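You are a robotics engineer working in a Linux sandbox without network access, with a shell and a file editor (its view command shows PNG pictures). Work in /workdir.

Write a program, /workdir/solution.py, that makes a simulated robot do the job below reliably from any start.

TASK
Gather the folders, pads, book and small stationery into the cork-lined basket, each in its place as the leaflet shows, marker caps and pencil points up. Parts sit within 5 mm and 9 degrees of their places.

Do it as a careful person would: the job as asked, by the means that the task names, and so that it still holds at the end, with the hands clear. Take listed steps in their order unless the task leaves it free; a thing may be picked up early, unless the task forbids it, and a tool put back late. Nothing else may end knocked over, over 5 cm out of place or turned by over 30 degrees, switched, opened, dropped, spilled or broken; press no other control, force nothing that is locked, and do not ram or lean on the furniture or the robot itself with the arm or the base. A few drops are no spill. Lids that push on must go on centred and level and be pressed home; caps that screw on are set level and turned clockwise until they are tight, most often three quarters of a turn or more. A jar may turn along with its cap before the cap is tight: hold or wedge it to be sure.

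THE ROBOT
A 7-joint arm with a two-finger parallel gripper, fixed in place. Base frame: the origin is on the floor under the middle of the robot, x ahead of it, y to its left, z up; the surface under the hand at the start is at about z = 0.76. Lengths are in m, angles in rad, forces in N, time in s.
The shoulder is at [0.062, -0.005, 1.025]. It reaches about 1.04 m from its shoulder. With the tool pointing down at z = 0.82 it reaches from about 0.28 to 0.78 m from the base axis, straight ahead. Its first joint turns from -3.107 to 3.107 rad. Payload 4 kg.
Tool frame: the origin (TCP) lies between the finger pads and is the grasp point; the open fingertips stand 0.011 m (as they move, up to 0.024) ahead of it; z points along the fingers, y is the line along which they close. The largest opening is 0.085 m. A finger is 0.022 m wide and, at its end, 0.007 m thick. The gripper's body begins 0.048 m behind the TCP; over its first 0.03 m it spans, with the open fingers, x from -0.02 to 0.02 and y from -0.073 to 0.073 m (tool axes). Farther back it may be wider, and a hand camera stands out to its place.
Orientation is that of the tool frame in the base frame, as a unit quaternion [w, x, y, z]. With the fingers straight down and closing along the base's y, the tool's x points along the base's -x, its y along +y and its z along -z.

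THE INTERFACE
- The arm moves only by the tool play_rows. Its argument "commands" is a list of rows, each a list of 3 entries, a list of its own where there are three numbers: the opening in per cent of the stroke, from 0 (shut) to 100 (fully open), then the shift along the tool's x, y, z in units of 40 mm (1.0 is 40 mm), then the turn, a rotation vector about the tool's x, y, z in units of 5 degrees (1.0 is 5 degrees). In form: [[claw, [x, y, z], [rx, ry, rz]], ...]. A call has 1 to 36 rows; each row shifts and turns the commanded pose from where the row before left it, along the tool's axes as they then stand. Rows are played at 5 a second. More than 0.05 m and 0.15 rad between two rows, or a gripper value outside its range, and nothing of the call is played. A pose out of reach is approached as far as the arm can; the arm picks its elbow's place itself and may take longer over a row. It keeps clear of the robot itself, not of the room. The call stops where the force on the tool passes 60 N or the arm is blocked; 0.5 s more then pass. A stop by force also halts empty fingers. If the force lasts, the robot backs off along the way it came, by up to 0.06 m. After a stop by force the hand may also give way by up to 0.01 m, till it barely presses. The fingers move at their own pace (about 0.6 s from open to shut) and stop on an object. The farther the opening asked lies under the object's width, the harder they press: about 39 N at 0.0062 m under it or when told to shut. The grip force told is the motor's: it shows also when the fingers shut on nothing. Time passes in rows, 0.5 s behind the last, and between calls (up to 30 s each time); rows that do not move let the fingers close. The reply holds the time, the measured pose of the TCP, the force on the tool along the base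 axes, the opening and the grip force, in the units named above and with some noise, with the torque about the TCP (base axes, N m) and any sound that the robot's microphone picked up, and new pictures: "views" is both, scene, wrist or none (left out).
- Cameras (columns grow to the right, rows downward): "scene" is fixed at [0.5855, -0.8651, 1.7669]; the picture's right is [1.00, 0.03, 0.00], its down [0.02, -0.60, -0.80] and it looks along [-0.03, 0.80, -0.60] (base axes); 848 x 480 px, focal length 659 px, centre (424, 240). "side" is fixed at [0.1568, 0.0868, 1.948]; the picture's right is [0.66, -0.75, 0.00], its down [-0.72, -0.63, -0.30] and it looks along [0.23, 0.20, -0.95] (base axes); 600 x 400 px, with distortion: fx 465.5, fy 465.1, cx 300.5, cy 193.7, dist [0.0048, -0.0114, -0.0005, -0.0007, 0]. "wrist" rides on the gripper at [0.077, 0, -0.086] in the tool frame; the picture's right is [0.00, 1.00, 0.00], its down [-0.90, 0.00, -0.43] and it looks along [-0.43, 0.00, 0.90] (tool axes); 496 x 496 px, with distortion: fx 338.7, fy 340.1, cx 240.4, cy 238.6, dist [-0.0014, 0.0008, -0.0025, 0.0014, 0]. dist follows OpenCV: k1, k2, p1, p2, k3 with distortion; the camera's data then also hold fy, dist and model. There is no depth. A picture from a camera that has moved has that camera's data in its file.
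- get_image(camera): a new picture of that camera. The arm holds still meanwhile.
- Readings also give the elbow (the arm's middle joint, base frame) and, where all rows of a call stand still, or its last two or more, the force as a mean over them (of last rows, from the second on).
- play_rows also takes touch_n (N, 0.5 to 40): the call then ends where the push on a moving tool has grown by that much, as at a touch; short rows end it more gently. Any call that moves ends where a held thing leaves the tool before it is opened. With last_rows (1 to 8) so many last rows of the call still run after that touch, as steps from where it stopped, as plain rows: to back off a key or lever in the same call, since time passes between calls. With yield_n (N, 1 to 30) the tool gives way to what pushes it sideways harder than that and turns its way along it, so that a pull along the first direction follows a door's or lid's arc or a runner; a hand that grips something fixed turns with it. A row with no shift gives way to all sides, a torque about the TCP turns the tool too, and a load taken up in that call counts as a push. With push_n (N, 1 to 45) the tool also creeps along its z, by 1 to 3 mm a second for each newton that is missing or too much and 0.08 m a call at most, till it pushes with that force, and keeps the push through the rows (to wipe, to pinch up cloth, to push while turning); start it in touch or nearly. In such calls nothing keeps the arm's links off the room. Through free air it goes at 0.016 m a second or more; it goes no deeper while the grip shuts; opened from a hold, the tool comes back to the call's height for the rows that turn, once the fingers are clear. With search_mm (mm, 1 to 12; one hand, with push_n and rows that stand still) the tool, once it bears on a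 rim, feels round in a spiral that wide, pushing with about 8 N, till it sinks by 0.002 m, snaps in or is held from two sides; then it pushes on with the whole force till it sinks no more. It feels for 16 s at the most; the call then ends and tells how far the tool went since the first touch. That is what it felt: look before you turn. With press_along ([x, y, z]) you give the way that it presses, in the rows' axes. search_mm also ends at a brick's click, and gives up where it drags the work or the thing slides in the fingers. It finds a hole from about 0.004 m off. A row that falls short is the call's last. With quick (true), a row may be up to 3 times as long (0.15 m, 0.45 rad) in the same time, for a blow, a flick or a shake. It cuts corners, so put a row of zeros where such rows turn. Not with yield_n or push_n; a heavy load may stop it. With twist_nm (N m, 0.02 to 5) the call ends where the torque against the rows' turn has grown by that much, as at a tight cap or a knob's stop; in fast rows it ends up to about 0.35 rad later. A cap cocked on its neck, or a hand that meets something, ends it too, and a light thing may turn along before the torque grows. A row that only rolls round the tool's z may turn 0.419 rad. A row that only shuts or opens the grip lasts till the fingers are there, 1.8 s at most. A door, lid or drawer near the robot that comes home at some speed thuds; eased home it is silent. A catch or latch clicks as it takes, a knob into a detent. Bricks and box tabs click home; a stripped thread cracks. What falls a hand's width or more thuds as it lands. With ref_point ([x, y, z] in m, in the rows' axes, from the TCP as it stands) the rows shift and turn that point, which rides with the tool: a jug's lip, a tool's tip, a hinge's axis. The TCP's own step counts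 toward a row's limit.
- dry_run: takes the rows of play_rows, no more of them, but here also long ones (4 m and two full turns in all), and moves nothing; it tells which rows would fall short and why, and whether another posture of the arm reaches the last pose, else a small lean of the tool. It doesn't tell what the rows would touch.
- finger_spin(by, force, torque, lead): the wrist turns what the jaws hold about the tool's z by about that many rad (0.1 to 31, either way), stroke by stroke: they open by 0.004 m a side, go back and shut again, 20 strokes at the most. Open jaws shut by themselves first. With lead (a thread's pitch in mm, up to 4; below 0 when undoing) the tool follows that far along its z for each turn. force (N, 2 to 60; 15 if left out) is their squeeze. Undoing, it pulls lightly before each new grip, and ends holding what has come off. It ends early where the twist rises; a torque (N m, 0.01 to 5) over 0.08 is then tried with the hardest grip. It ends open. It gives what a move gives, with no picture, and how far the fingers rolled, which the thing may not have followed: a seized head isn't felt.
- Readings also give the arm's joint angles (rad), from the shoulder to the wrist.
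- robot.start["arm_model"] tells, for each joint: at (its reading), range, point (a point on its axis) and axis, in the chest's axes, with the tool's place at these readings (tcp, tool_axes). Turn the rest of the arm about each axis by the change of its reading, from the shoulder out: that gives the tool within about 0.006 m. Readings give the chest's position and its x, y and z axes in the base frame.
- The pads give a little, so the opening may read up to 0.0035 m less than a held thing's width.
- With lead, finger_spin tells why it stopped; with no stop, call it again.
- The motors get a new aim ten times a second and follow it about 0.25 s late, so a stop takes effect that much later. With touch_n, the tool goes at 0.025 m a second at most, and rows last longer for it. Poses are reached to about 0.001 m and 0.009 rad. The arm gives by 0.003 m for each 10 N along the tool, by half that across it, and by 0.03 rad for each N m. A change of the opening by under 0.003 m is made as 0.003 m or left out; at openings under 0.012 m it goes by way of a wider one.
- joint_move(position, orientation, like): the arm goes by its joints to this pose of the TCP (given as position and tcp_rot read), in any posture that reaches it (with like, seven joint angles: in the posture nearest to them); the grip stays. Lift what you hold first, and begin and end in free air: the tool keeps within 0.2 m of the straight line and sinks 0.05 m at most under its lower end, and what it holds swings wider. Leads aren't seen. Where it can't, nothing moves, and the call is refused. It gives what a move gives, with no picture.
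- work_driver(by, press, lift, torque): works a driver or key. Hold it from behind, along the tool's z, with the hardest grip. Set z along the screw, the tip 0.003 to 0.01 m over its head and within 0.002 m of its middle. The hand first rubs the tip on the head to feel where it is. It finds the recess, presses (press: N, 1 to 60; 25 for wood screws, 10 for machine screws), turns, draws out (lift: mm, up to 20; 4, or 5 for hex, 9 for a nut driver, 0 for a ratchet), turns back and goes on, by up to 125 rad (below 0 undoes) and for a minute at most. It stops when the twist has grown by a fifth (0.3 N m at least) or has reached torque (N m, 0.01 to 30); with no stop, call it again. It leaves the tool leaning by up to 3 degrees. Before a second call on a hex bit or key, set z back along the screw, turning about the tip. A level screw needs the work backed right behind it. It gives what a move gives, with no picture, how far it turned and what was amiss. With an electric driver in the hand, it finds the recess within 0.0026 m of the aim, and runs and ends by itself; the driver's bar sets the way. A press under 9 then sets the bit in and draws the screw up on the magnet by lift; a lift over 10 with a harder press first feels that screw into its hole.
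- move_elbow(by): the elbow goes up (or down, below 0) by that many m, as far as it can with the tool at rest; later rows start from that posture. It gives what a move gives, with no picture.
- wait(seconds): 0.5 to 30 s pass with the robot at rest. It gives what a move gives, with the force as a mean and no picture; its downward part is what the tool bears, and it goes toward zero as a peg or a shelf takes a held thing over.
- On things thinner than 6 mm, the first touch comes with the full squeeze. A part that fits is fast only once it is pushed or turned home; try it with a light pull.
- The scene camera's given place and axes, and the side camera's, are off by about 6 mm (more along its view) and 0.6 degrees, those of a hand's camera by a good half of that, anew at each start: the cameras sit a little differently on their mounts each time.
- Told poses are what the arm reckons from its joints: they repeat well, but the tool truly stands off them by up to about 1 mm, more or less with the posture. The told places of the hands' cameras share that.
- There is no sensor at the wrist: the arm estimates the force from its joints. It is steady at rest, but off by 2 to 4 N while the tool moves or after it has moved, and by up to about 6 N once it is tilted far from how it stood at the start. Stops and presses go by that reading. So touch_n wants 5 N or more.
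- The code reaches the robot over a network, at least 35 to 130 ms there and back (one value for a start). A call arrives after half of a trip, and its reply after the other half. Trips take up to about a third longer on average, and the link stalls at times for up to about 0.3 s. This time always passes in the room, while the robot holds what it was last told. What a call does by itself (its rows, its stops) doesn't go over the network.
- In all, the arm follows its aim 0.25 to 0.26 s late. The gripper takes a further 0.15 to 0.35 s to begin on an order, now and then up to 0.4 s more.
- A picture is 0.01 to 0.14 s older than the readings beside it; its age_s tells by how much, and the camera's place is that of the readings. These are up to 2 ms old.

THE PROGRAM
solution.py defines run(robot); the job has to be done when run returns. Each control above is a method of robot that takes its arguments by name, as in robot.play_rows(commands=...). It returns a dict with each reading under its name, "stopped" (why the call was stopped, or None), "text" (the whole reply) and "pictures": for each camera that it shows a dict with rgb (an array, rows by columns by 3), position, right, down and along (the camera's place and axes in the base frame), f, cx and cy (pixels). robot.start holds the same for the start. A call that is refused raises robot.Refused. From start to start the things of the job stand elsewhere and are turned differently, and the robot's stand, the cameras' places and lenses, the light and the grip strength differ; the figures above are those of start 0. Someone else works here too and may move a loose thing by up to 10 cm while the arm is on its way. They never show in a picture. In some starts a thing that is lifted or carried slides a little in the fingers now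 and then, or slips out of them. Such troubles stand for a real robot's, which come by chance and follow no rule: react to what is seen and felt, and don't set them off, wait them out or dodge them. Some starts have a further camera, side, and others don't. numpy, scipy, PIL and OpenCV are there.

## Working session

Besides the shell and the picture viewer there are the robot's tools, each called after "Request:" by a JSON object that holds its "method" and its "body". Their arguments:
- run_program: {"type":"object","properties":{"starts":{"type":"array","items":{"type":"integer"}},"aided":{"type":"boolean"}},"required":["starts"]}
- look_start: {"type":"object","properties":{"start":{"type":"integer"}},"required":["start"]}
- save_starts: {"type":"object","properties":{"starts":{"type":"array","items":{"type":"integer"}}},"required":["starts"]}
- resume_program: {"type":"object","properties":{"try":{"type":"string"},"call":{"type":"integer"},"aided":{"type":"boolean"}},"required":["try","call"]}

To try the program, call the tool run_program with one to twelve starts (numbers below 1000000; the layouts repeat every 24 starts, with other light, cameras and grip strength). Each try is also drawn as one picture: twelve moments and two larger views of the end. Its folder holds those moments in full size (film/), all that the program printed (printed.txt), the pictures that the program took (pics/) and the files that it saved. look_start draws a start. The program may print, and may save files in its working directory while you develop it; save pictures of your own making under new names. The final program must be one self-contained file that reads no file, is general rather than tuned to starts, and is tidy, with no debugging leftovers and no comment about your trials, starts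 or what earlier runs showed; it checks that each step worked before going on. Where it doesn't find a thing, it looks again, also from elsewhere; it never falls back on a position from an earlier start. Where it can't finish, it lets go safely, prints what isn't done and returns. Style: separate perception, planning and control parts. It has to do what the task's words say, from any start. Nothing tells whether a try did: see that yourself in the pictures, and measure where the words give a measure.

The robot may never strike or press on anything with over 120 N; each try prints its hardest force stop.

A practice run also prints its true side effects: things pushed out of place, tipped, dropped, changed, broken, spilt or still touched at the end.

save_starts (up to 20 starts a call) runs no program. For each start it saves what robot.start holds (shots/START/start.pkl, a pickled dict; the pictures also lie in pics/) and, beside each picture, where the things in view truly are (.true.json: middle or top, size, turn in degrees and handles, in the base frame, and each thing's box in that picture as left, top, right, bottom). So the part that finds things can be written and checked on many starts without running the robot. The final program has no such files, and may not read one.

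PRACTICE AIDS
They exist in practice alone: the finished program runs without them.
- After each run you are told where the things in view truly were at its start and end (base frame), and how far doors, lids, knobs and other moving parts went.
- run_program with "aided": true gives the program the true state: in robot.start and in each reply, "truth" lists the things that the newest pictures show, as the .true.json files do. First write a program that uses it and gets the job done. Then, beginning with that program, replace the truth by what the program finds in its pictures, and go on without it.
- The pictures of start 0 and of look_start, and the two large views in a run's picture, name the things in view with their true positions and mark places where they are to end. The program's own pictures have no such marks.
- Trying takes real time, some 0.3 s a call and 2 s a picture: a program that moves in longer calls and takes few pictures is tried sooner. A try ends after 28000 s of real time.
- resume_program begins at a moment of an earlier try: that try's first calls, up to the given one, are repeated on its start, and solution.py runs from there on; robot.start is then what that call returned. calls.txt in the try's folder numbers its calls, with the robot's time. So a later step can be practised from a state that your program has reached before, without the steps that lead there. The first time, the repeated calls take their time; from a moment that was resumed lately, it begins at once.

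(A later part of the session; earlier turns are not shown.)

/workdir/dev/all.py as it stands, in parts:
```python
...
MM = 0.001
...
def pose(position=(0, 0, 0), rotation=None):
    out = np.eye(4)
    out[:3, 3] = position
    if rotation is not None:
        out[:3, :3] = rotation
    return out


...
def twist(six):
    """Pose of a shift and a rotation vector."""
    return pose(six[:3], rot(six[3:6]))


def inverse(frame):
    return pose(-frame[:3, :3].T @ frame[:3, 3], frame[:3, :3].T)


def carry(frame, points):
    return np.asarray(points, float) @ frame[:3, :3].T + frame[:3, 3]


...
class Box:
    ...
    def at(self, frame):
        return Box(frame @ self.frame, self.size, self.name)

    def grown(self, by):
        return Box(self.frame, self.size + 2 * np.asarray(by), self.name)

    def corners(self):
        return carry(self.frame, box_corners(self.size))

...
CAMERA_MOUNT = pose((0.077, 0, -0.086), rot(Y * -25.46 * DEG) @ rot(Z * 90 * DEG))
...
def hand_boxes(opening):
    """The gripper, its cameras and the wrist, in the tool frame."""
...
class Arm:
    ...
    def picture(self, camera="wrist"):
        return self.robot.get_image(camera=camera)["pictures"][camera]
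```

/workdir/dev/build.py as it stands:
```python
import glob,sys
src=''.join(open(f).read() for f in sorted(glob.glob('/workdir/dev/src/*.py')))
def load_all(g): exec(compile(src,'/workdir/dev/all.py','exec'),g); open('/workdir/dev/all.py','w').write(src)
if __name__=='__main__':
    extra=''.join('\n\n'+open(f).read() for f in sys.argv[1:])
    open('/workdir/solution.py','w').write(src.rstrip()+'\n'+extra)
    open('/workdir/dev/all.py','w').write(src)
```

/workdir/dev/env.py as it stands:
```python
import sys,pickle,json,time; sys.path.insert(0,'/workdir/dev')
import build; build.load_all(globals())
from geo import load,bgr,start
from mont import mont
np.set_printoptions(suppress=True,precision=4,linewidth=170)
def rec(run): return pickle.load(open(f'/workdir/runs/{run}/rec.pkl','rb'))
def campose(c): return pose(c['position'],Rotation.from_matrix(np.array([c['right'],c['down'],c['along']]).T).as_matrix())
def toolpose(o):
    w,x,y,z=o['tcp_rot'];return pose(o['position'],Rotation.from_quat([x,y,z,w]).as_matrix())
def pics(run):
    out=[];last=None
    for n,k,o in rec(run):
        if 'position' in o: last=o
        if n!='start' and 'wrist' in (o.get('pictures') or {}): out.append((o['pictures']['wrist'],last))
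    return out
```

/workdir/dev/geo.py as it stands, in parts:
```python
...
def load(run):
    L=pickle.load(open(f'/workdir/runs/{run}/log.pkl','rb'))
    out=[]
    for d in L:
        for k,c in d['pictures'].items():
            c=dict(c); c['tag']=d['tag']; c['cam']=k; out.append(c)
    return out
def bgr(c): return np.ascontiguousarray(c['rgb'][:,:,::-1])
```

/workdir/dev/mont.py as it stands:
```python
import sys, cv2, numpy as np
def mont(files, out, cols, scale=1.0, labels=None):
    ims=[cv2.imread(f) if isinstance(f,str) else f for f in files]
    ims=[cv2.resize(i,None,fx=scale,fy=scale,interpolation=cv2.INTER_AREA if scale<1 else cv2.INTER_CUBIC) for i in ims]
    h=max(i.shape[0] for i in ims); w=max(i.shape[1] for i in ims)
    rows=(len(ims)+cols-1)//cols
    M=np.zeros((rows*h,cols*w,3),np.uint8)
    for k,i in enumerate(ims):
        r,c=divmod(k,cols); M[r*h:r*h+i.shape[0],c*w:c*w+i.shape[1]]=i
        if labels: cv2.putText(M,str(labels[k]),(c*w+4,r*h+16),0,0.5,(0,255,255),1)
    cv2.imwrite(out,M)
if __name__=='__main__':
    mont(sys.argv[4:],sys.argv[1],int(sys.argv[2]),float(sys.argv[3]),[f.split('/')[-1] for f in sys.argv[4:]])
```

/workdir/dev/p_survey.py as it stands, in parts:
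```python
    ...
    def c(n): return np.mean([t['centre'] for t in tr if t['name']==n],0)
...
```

View /workdir/dev/a.png

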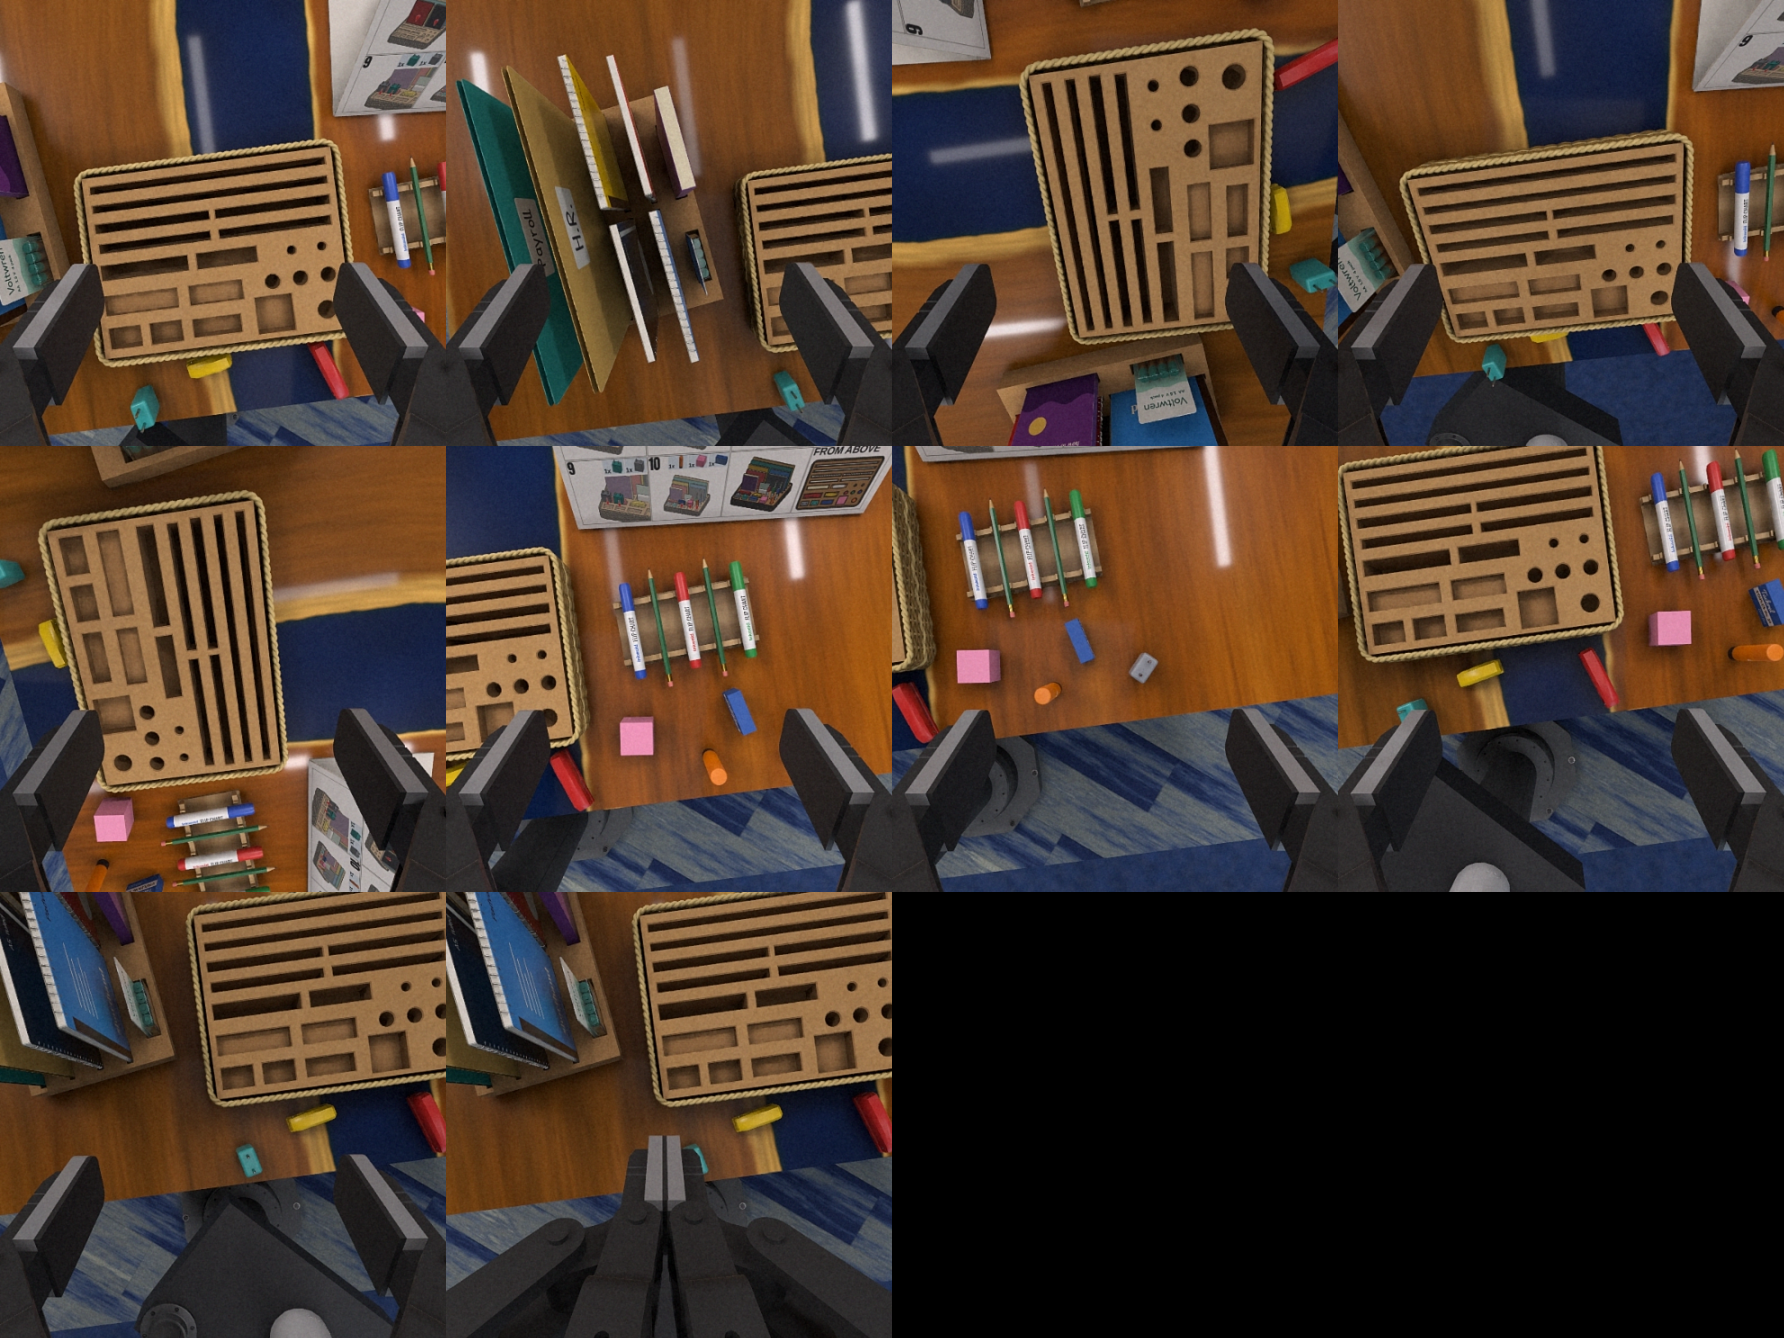

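```bash
cd /workdir && cat > dev/t2.py <<'E'
from env import *
L=load('004_start4'); M=load('005_start4')
print([ (i,c['tag']) for i,c in enumerate(L)][17:])
mont([bgr(L[i]) for i in (18,21,23,24,26,27,29,30,33,35,37,39)],'dev/a.png',4,1.0)
mont([bgr(M[i]) for i in range(5,13)],'dev/b.png',4,1.0)
E
python3 dev/t2.py
```

```text
[(17, 'pens'), (18, 'pens'), (19, 'pens'), (20, 'pens'), (21, 'pens'), (22, 'pens'), (23, 'small'), (24, 'small'), (25, 'small'), (26, 'small'), (27, 'small'), (28, 'small'), (29, 'small'), (30, 'small'), (31, 'small'), (32, 'rack'), (33, 'rack'), (34, 'rack'), (35, 'rack'), (36, 'rack'), (37, 'rack'), (38, 'rack'), (39, 'rack'), (40, 'rack'), (41, 'rack')]
```

View /workdir/dev/a.png

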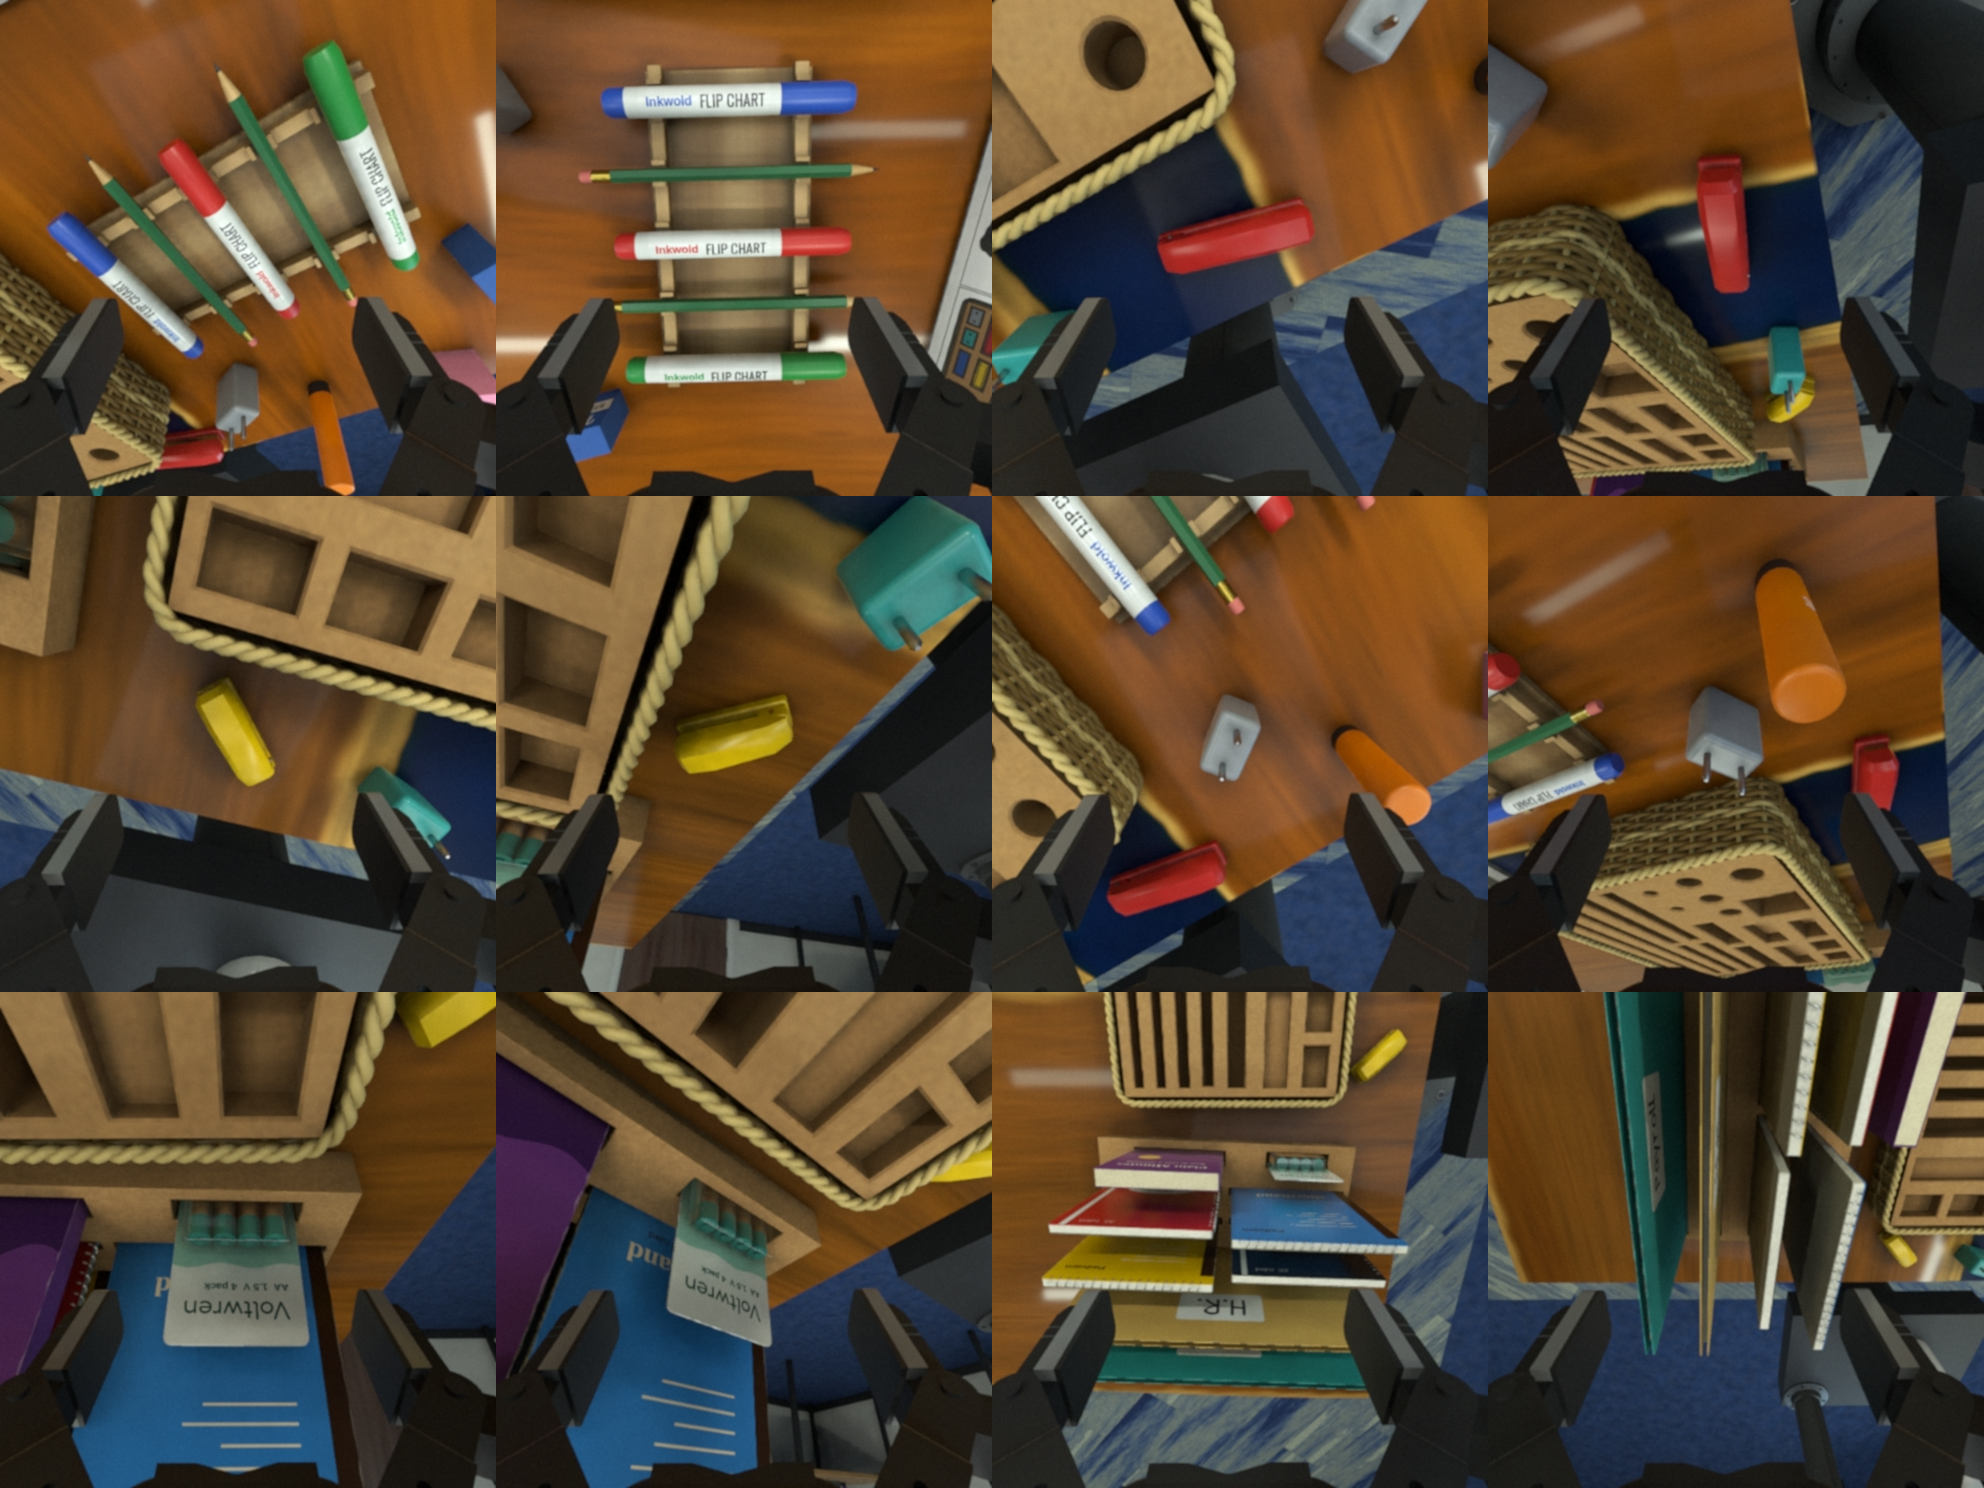

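View /workdir/dev/b.png

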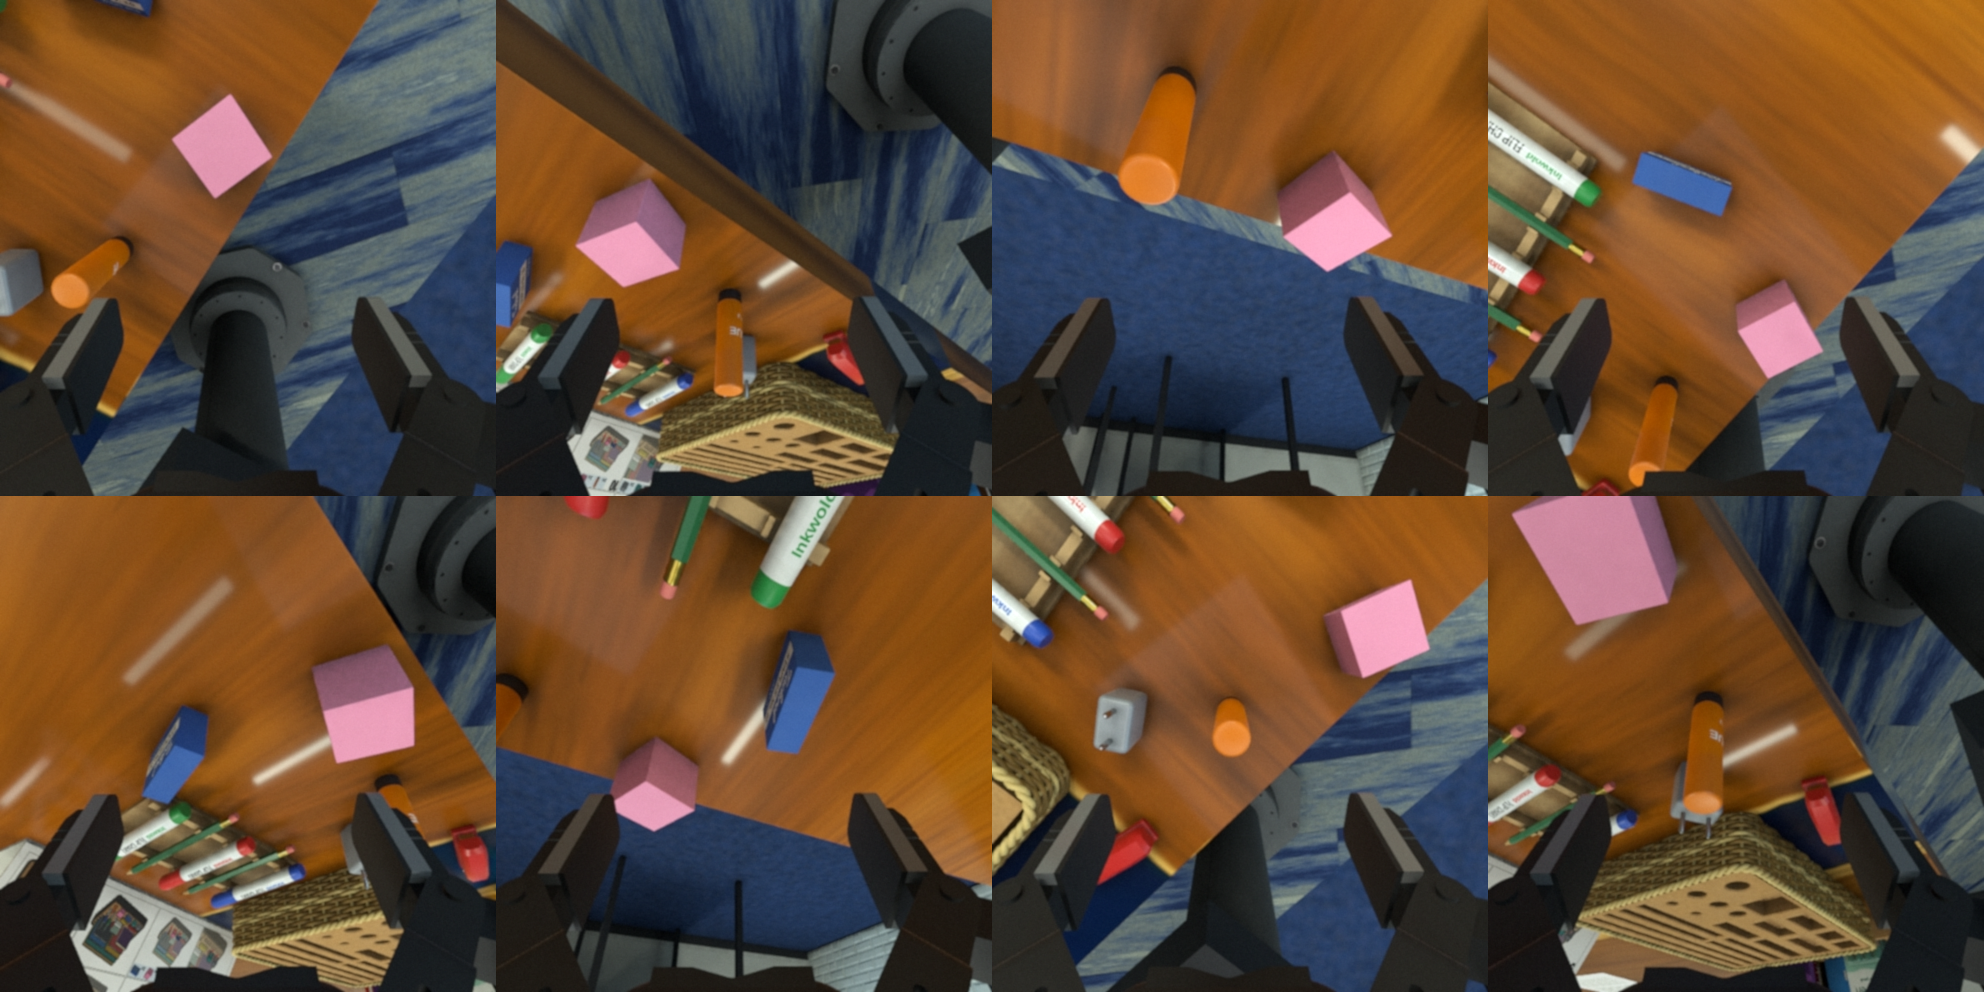

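```bash
cd /workdir && cat > dev/src/d1_views.py <<'E'
# ======================================================================================
# Perception: pictures, outlines and fits
# ======================================================================================


class View:
    """One picture of the wrist camera, with what the hand hides in it."""

    def __init__(self, picture, opening, mount_error=np.eye(4), gains=(1, 1, 1)):
        axes = np.array([picture["right"], picture["down"], picture["along"]]).T
        self.told = pose(picture["position"], Rotation.from_matrix(axes).as_matrix())
        self.tool = self.told @ inverse(CAMERA_MOUNT)
        self.focal = np.array([picture["f"], picture.get("fy", picture["f"])])
        self.centre = np.array([picture["cx"], picture["cy"]])
        self.distortion = np.array(picture.get("dist", np.zeros(5)), float)
        self.raw = np.asarray(picture["rgb"], np.float32)
        self.opening = opening
        self.adjust(mount_error, gains)

    def adjust(self, mount_error, gains):
        """Takes in what is known of the camera's mount and of its colour cast."""
        self.frame = self.told @ mount_error
        self.eye = self.frame[:3, 3]
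        self.rgb = self.raw * np.float32(gains)
        self.maps = {}
        self.free = np.zeros(self.raw.shape[:2], np.uint8)
        self.free[3:-3, 3:-3] = 1
        for box in hand_boxes(self.opening)[:13]:
            pixels = self.project(box.grown(1.2 * MM).at(self.tool).corners())
            cv2.fillConvexPoly(self.free, cv2.convexHull(np.round(pixels).astype(np.int32)), 0)

    def project(self, points):
        """Pixels of points; those behind the camera fall far outside."""
        local = carry(inverse(self.frame), points)
        depth = np.maximum(local[..., 2], 1e-3)
        x, y = np.clip(local[..., 0] / depth, -3, 3), np.clip(local[..., 1] / depth, -3, 3)
        k1, k2, p1, p2, _ = self.distortion
        square = np.minimum(x * x + y * y, 2)
        gain = 1 + square * (k1 + square * k2)
        bent = np.stack([x * gain + 2 * p1 * x * y + p2 * (square + 2 * x * x),
                         y * gain + 2 * p2 * x * y + p1 * (square + 2 * y * y)], axis=-1)
        return np.where(local[..., 2:] > 1e-3, bent * self.focal + self.centre, -1000)

    def rays(self, pixels):
        """Rays of pixels in the camera's frame, at unit depth."""
        matrix = np.array([[self.focal[0], 0, self.centre[0]], [0, self.focal[1], self.centre[1]], [0, 0, 1]])
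        flat = cv2.undistortPoints(np.reshape(pixels, (-1, 1, 2)).astype(float), matrix, self.distortion)
        return np.c_[flat.reshape(-1, 2), np.ones(len(flat))]

    def sample(self, image, pixels, smooth=cv2.INTER_LINEAR):
        """An image's values at pixels (an array of rows of them); zero outside."""
        pixels = np.asarray(pixels, np.float32)
        return cv2.remap(image, pixels[..., 0], pixels[..., 1], smooth)

    def shows(self, pixels):
        return self.sample(self.free, pixels[None], cv2.INTER_NEAREST)[0] > 0

    def likeness(self, colour):
        """How well each pixel agrees with a colour, from 0 to 1."""
        if colour not in self.maps:
            if "hsv" not in self.maps:
                self.maps["hsv"] = cv2.cvtColor(cv2.GaussianBlur(self.rgb, (0, 0), 0.7) / 255, cv2.COLOR_RGB2HSV)
            self.maps[colour] = COLOURS[colour].likeness(self.maps["hsv"]).astype(np.float32)
        return self.maps[colour]
E
cat > dev/t3.py <<'E'
from env import *
# colour statistics from truth
def truth(run):
    t=rec(run)[0][2]['truth']; return t['things'] if isinstance(t,dict) else t
def hsv(c): return cv2.cvtColor(np.float32(c).reshape(1,1,3)/255,cv2.COLOR_RGB2HSV).ravel()
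for s in (0,1,3,5,8,10):
    P=pics(f'006_start{s}')
    print(s)
    out=[]
    for p,o in P[:-1]:
        v=View(p,0.0853); im=v.raw
        h=cv2.cvtColor(im/255,cv2.COLOR_RGB2HSV)
        ck=(abs(h[...,0]-31)<8)&(abs(h[...,1]-0.5)<0.12)&(h[...,2]>0.5)
        palm=np.median(im[482:494,200:280].reshape(-1,3),0)
        out.append('%3d|%s'%(im.mean(),','.join('%d'%x for x in np.median(im[ck],0))))
    print(' '.join(out))
E
python3 dev/t3.py
```

```text
0
 84|177,138,84  79|176,137,84  83|174,134,85  74|173,135,82  83|192,150,91  79|177,138,83 100|185,146,88  76|164,130,80  79|181,142,86  75|184,144,87
1
 74|161,125,76  70|154,116,72  73|173,133,82  69|170,132,80  71|165,129,78  68|161,125,76  77|178,139,85  63|168,132,82  64|159,123,75
3
 80|175,132,86  70|159,120,76  67|151,114,74  67|157,119,77  75|167,126,82  83|180,136,89  74|158,115,81  69|165,125,81  59|152,114,74
5
 82|171,129,78  74|171,129,80  76|176,133,82  80|178,134,82  72|163,122,74  75|168,126,77  90|180,135,83  75|177,134,82  67|170,128,78
8
 89|178,144,94  84|161,129,87  83|182,147,96  80|177,143,94  83|179,145,94  89|183,148,96  86|181,124,80  80|187,152,99  72|180,146,95
10
 88|173,136,90  71|165,129,84  76|157,123,81  79|164,128,85  69|153,119,78  82|158,125,83  67|145,112,74  67|153,120,80  63|153,120,80
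```

```bash
cd /workdir && cat > dev/t3.py <<'E'
from env import *
A=cv2.imread('dev/a.png')[:,:,::-1];B=cv2.imread('dev/b.png')[:,:,::-1]
def h(im,pts):
    o=[]
    for x,y in pts:
        x=int(x*im.shape[1]/ (1984));y=int(y*im.shape[1]/1984)
        c=im[y-1:y+2,x-1:x+2].reshape(-1,3).mean(0);v=cv2.cvtColor(np.float32(c).reshape(1,1,3)/255,cv2.COLOR_RGB2HSV).ravel();o.append('%3d/%.2f/%.2f'%tuple(v))
    return '  '.join(o)
for n,im,p in [('bluecap',A,[(75,235),(820,92),(820,108),(1153,615)]),('redcap',A,[(190,170),(820,238),(820,250)]),('greencap',A,[(332,80),(815,362),(815,372)]),
 ('barrel',A,[(362,155),(632,97),(1125,580)]),('pencil',A,[(275,170),(740,173),(1195,550)]),('wood',A,[(230,88),(860,171)]),('eraser',A,[(584,177),(1235,606)]),
 ('redst',A,[(1240,240),(1200,232),(1722,260),(1722,215),(1722,165)]),('yelst',A,[(235,735),(745,745),(735,715)]),('edge',A,[(365,750),(1245,160),(1292,270),(780,610)]),('river',A,[(1150,200),(1230,310),(1790,250),(450,740)]),
 ('teal',A,[(400,795),(900,590),(880,560),(1785,350)]),('grey',A,[(1228,750),(1245,715),(1715,720),(1745,730),(1720,755)]),('glue',A,[(1410,800),(1370,765),(1810,690),(1790,630)]),('table',A,[(1300,600),(1700,560),(300,700),(1570,1200),(100,80),(1300,130)]),
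 ('bluest',A,[(180,1440),(1290,1220)]),('book',A,[(30,1300),(540,1200),(1160,1165),(1880,1090)]),('redsp',A,[(1130,1220)]),('yelpad',A,[(1150,1265),(1840,1080)]),('manila',A,[(1150,1325),(1690,1100)]),('tealf',A,[(1200,1370),(1650,1270),(1620,1100)]),('black',A,[(1330,1270)]),
 ('tops',A,[(1160,1180),(1140,1234),(1130,1284),(1776,1250),(1925,1080),(1840,1260)]),('card',A,[(200,1335),(720,1310)]),('batt',A,[(222,1225),(248,1225)]),('cork',A,[(1040,80),(330,640),(300,1180)]),
 ('pink',B,[(222,148),(620,250),(610,210),(665,225),(1310,200),(640,790)]),('box',B,[(1680,185),(815,680),(790,645),(190,730),(170,785)]),('glue',B,[(1150,180),(1168,115),(1232,740),(1705,760),(73,290)]),('table',B,[(1080,80),(1900,80),(300,50),(1200,650),(900,800)]),('carpet',B,[(1200,300),(400,280),(420,200)])]:
    print('%8s'%n,h(im,p))
E
python3 dev/t3.py
```

```text
 bluecap 223/0.65/0.69  223/0.62/0.77  223/0.74/0.67  223/0.66/0.71
  redcap   2/0.69/0.78    3/0.66/0.80    3/0.75/0.80
greencap 131/0.57/0.62  127/0.51/0.50  126/0.39/0.70
  barrel 139/0.04/0.67  118/0.04/0.92  213/0.15/0.92
  pencil 139/0.47/0.46  137/0.42/0.43  137/0.43/0.46
    wood  40/0.41/0.82   38/0.47/0.76
  eraser   6/0.47/0.78    7/0.48/0.83
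   redst   1/0.70/0.73    2/0.86/0.46    3/0.71/0.65    3/0.61/0.67    2/0.73/0.36
   yelst  49/0.74/0.83   49/0.75/0.80   48/0.83/0.33
    edge  39/0.63/0.56   40/0.60/0.73   40/0.54/0.82   32/0.74/0.33
   river 222/0.22/0.19  224/0.42/0.27  219/0.81/0.19  220/0.62/0.18
    teal 166/0.59/0.33  173/0.52/0.56  166/0.66/0.31  179/0.73/0.36
    grey 183/0.06/0.58   37/0.12/0.42  216/0.09/0.32  206/0.09/0.34  151/0.06/0.63
    glue  26/0.70/0.88   28/0.97/0.63   29/0.86/0.73   29/0.95/0.58
   table  28/0.80/0.56   28/0.84/0.44   26/0.51/0.31   32/0.82/0.42   25/0.65/0.53   24/0.63/0.52
  bluest 206/0.75/0.52  206/0.61/0.58
    book 291/0.54/0.28  290/0.53/0.29  335/0.21/0.47  338/0.66/0.11
   redsp   1/0.74/0.47
  yelpad  48/0.99/0.50   44/0.83/0.17
  manila  42/0.60/0.52   36/0.59/0.13
   tealf 171/0.74/0.33  172/0.66/0.34  173/0.82/0.15
   black 208/0.70/0.13
    tops  55/0.20/0.81   66/0.11/0.79   60/0.14/0.79   68/0.09/0.81   56/0.19/0.84   70/0.09/0.75
    card  69/0.10/0.58   78/0.10/0.47
    batt 153/0.37/0.32  155/0.46/0.30
    cork  36/0.52/0.70   35/0.52/0.68   33/0.57/0.35
    pink 340/0.33/0.88  339/0.32/0.96  338/0.36/0.55  325/0.32/0.56  353/0.44/0.53  339/0.31/0.91
     box 218/0.62/0.67  218/0.62/0.64   11/0.06/0.35  221/0.68/0.40  218/0.60/0.65
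    glue  27/0.79/0.88   30/1.00/0.74   27/0.79/0.91   29/0.90/0.53   27/0.74/0.87
   table  25/0.60/0.56   31/0.85/0.68   29/0.84/0.57   25/0.67/0.54   30/0.79/0.65
  carpet 218/0.57/0.38  206/0.29/0.44  190/0.17/0.45
```

```bash
cd /workdir && cat > dev/t3.py <<'E'
from env import *
L=load('004_start4')
def crop(i,x,y,r=75,k=3):
    return cv2.resize(bgr(L[i])[max(0,y-r):y+r,max(0,x-r):x+r],None,fx=k,fy=k,interpolation=cv2.INTER_CUBIC)
T=json.load(open('shots/4/pics/000_scene.true.json'))['things']
C=twist([0.0013,-0.0007,-0.0029,0.003,0.0041,0.0043])
ims=[]
for t in T:
    if t['name']=='stapler':
        print(t)
        for i in ((23,24,25) if t['size'][0]>0.08 else (26,27,28)):
            v=View(L[i],0.0853,C);x,y=v.project(np.array(t['centre'])).astype(int)
            m=v.project(np.array(t['centre'])+0.055*np.array([np.cos(np.radians(t['yaw'])),np.sin(np.radians(t['yaw'])),0]))
            im=bgr(L[i]).copy();cv2.circle(im,tuple(m.astype(int)),2,(255,255,255),-1)
            r=95;ims.append(cv2.resize(np.uint8(255*(im[max(0,y-r):y+r,max(0,x-r):x+r]/255)**0.7),None,fx=2.5,fy=2.5,interpolation=cv2.INTER_CUBIC))
mont(ims,'dev/a.png',3)
E
python3 dev/t3.py
```

```text
{'name': 'stapler', 'centre': [0.306, -0.163, 0.774], 'size': [0.092, 0.022, 0.029], 'yaw': -103.0, 'tilt': 0, 'foot_top_z': [0.76, 0.789], 'box': [362, 286, 377, 324]}
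{'name': 'stapler', 'centre': [0.319, 0.089, 0.774], 'size': [0.066, 0.022, 0.029], 'yaw': 43.0, 'tilt': 0, 'foot_top_z': [0.76, 0.789], 'box': [332, 216, 350, 240]}
```

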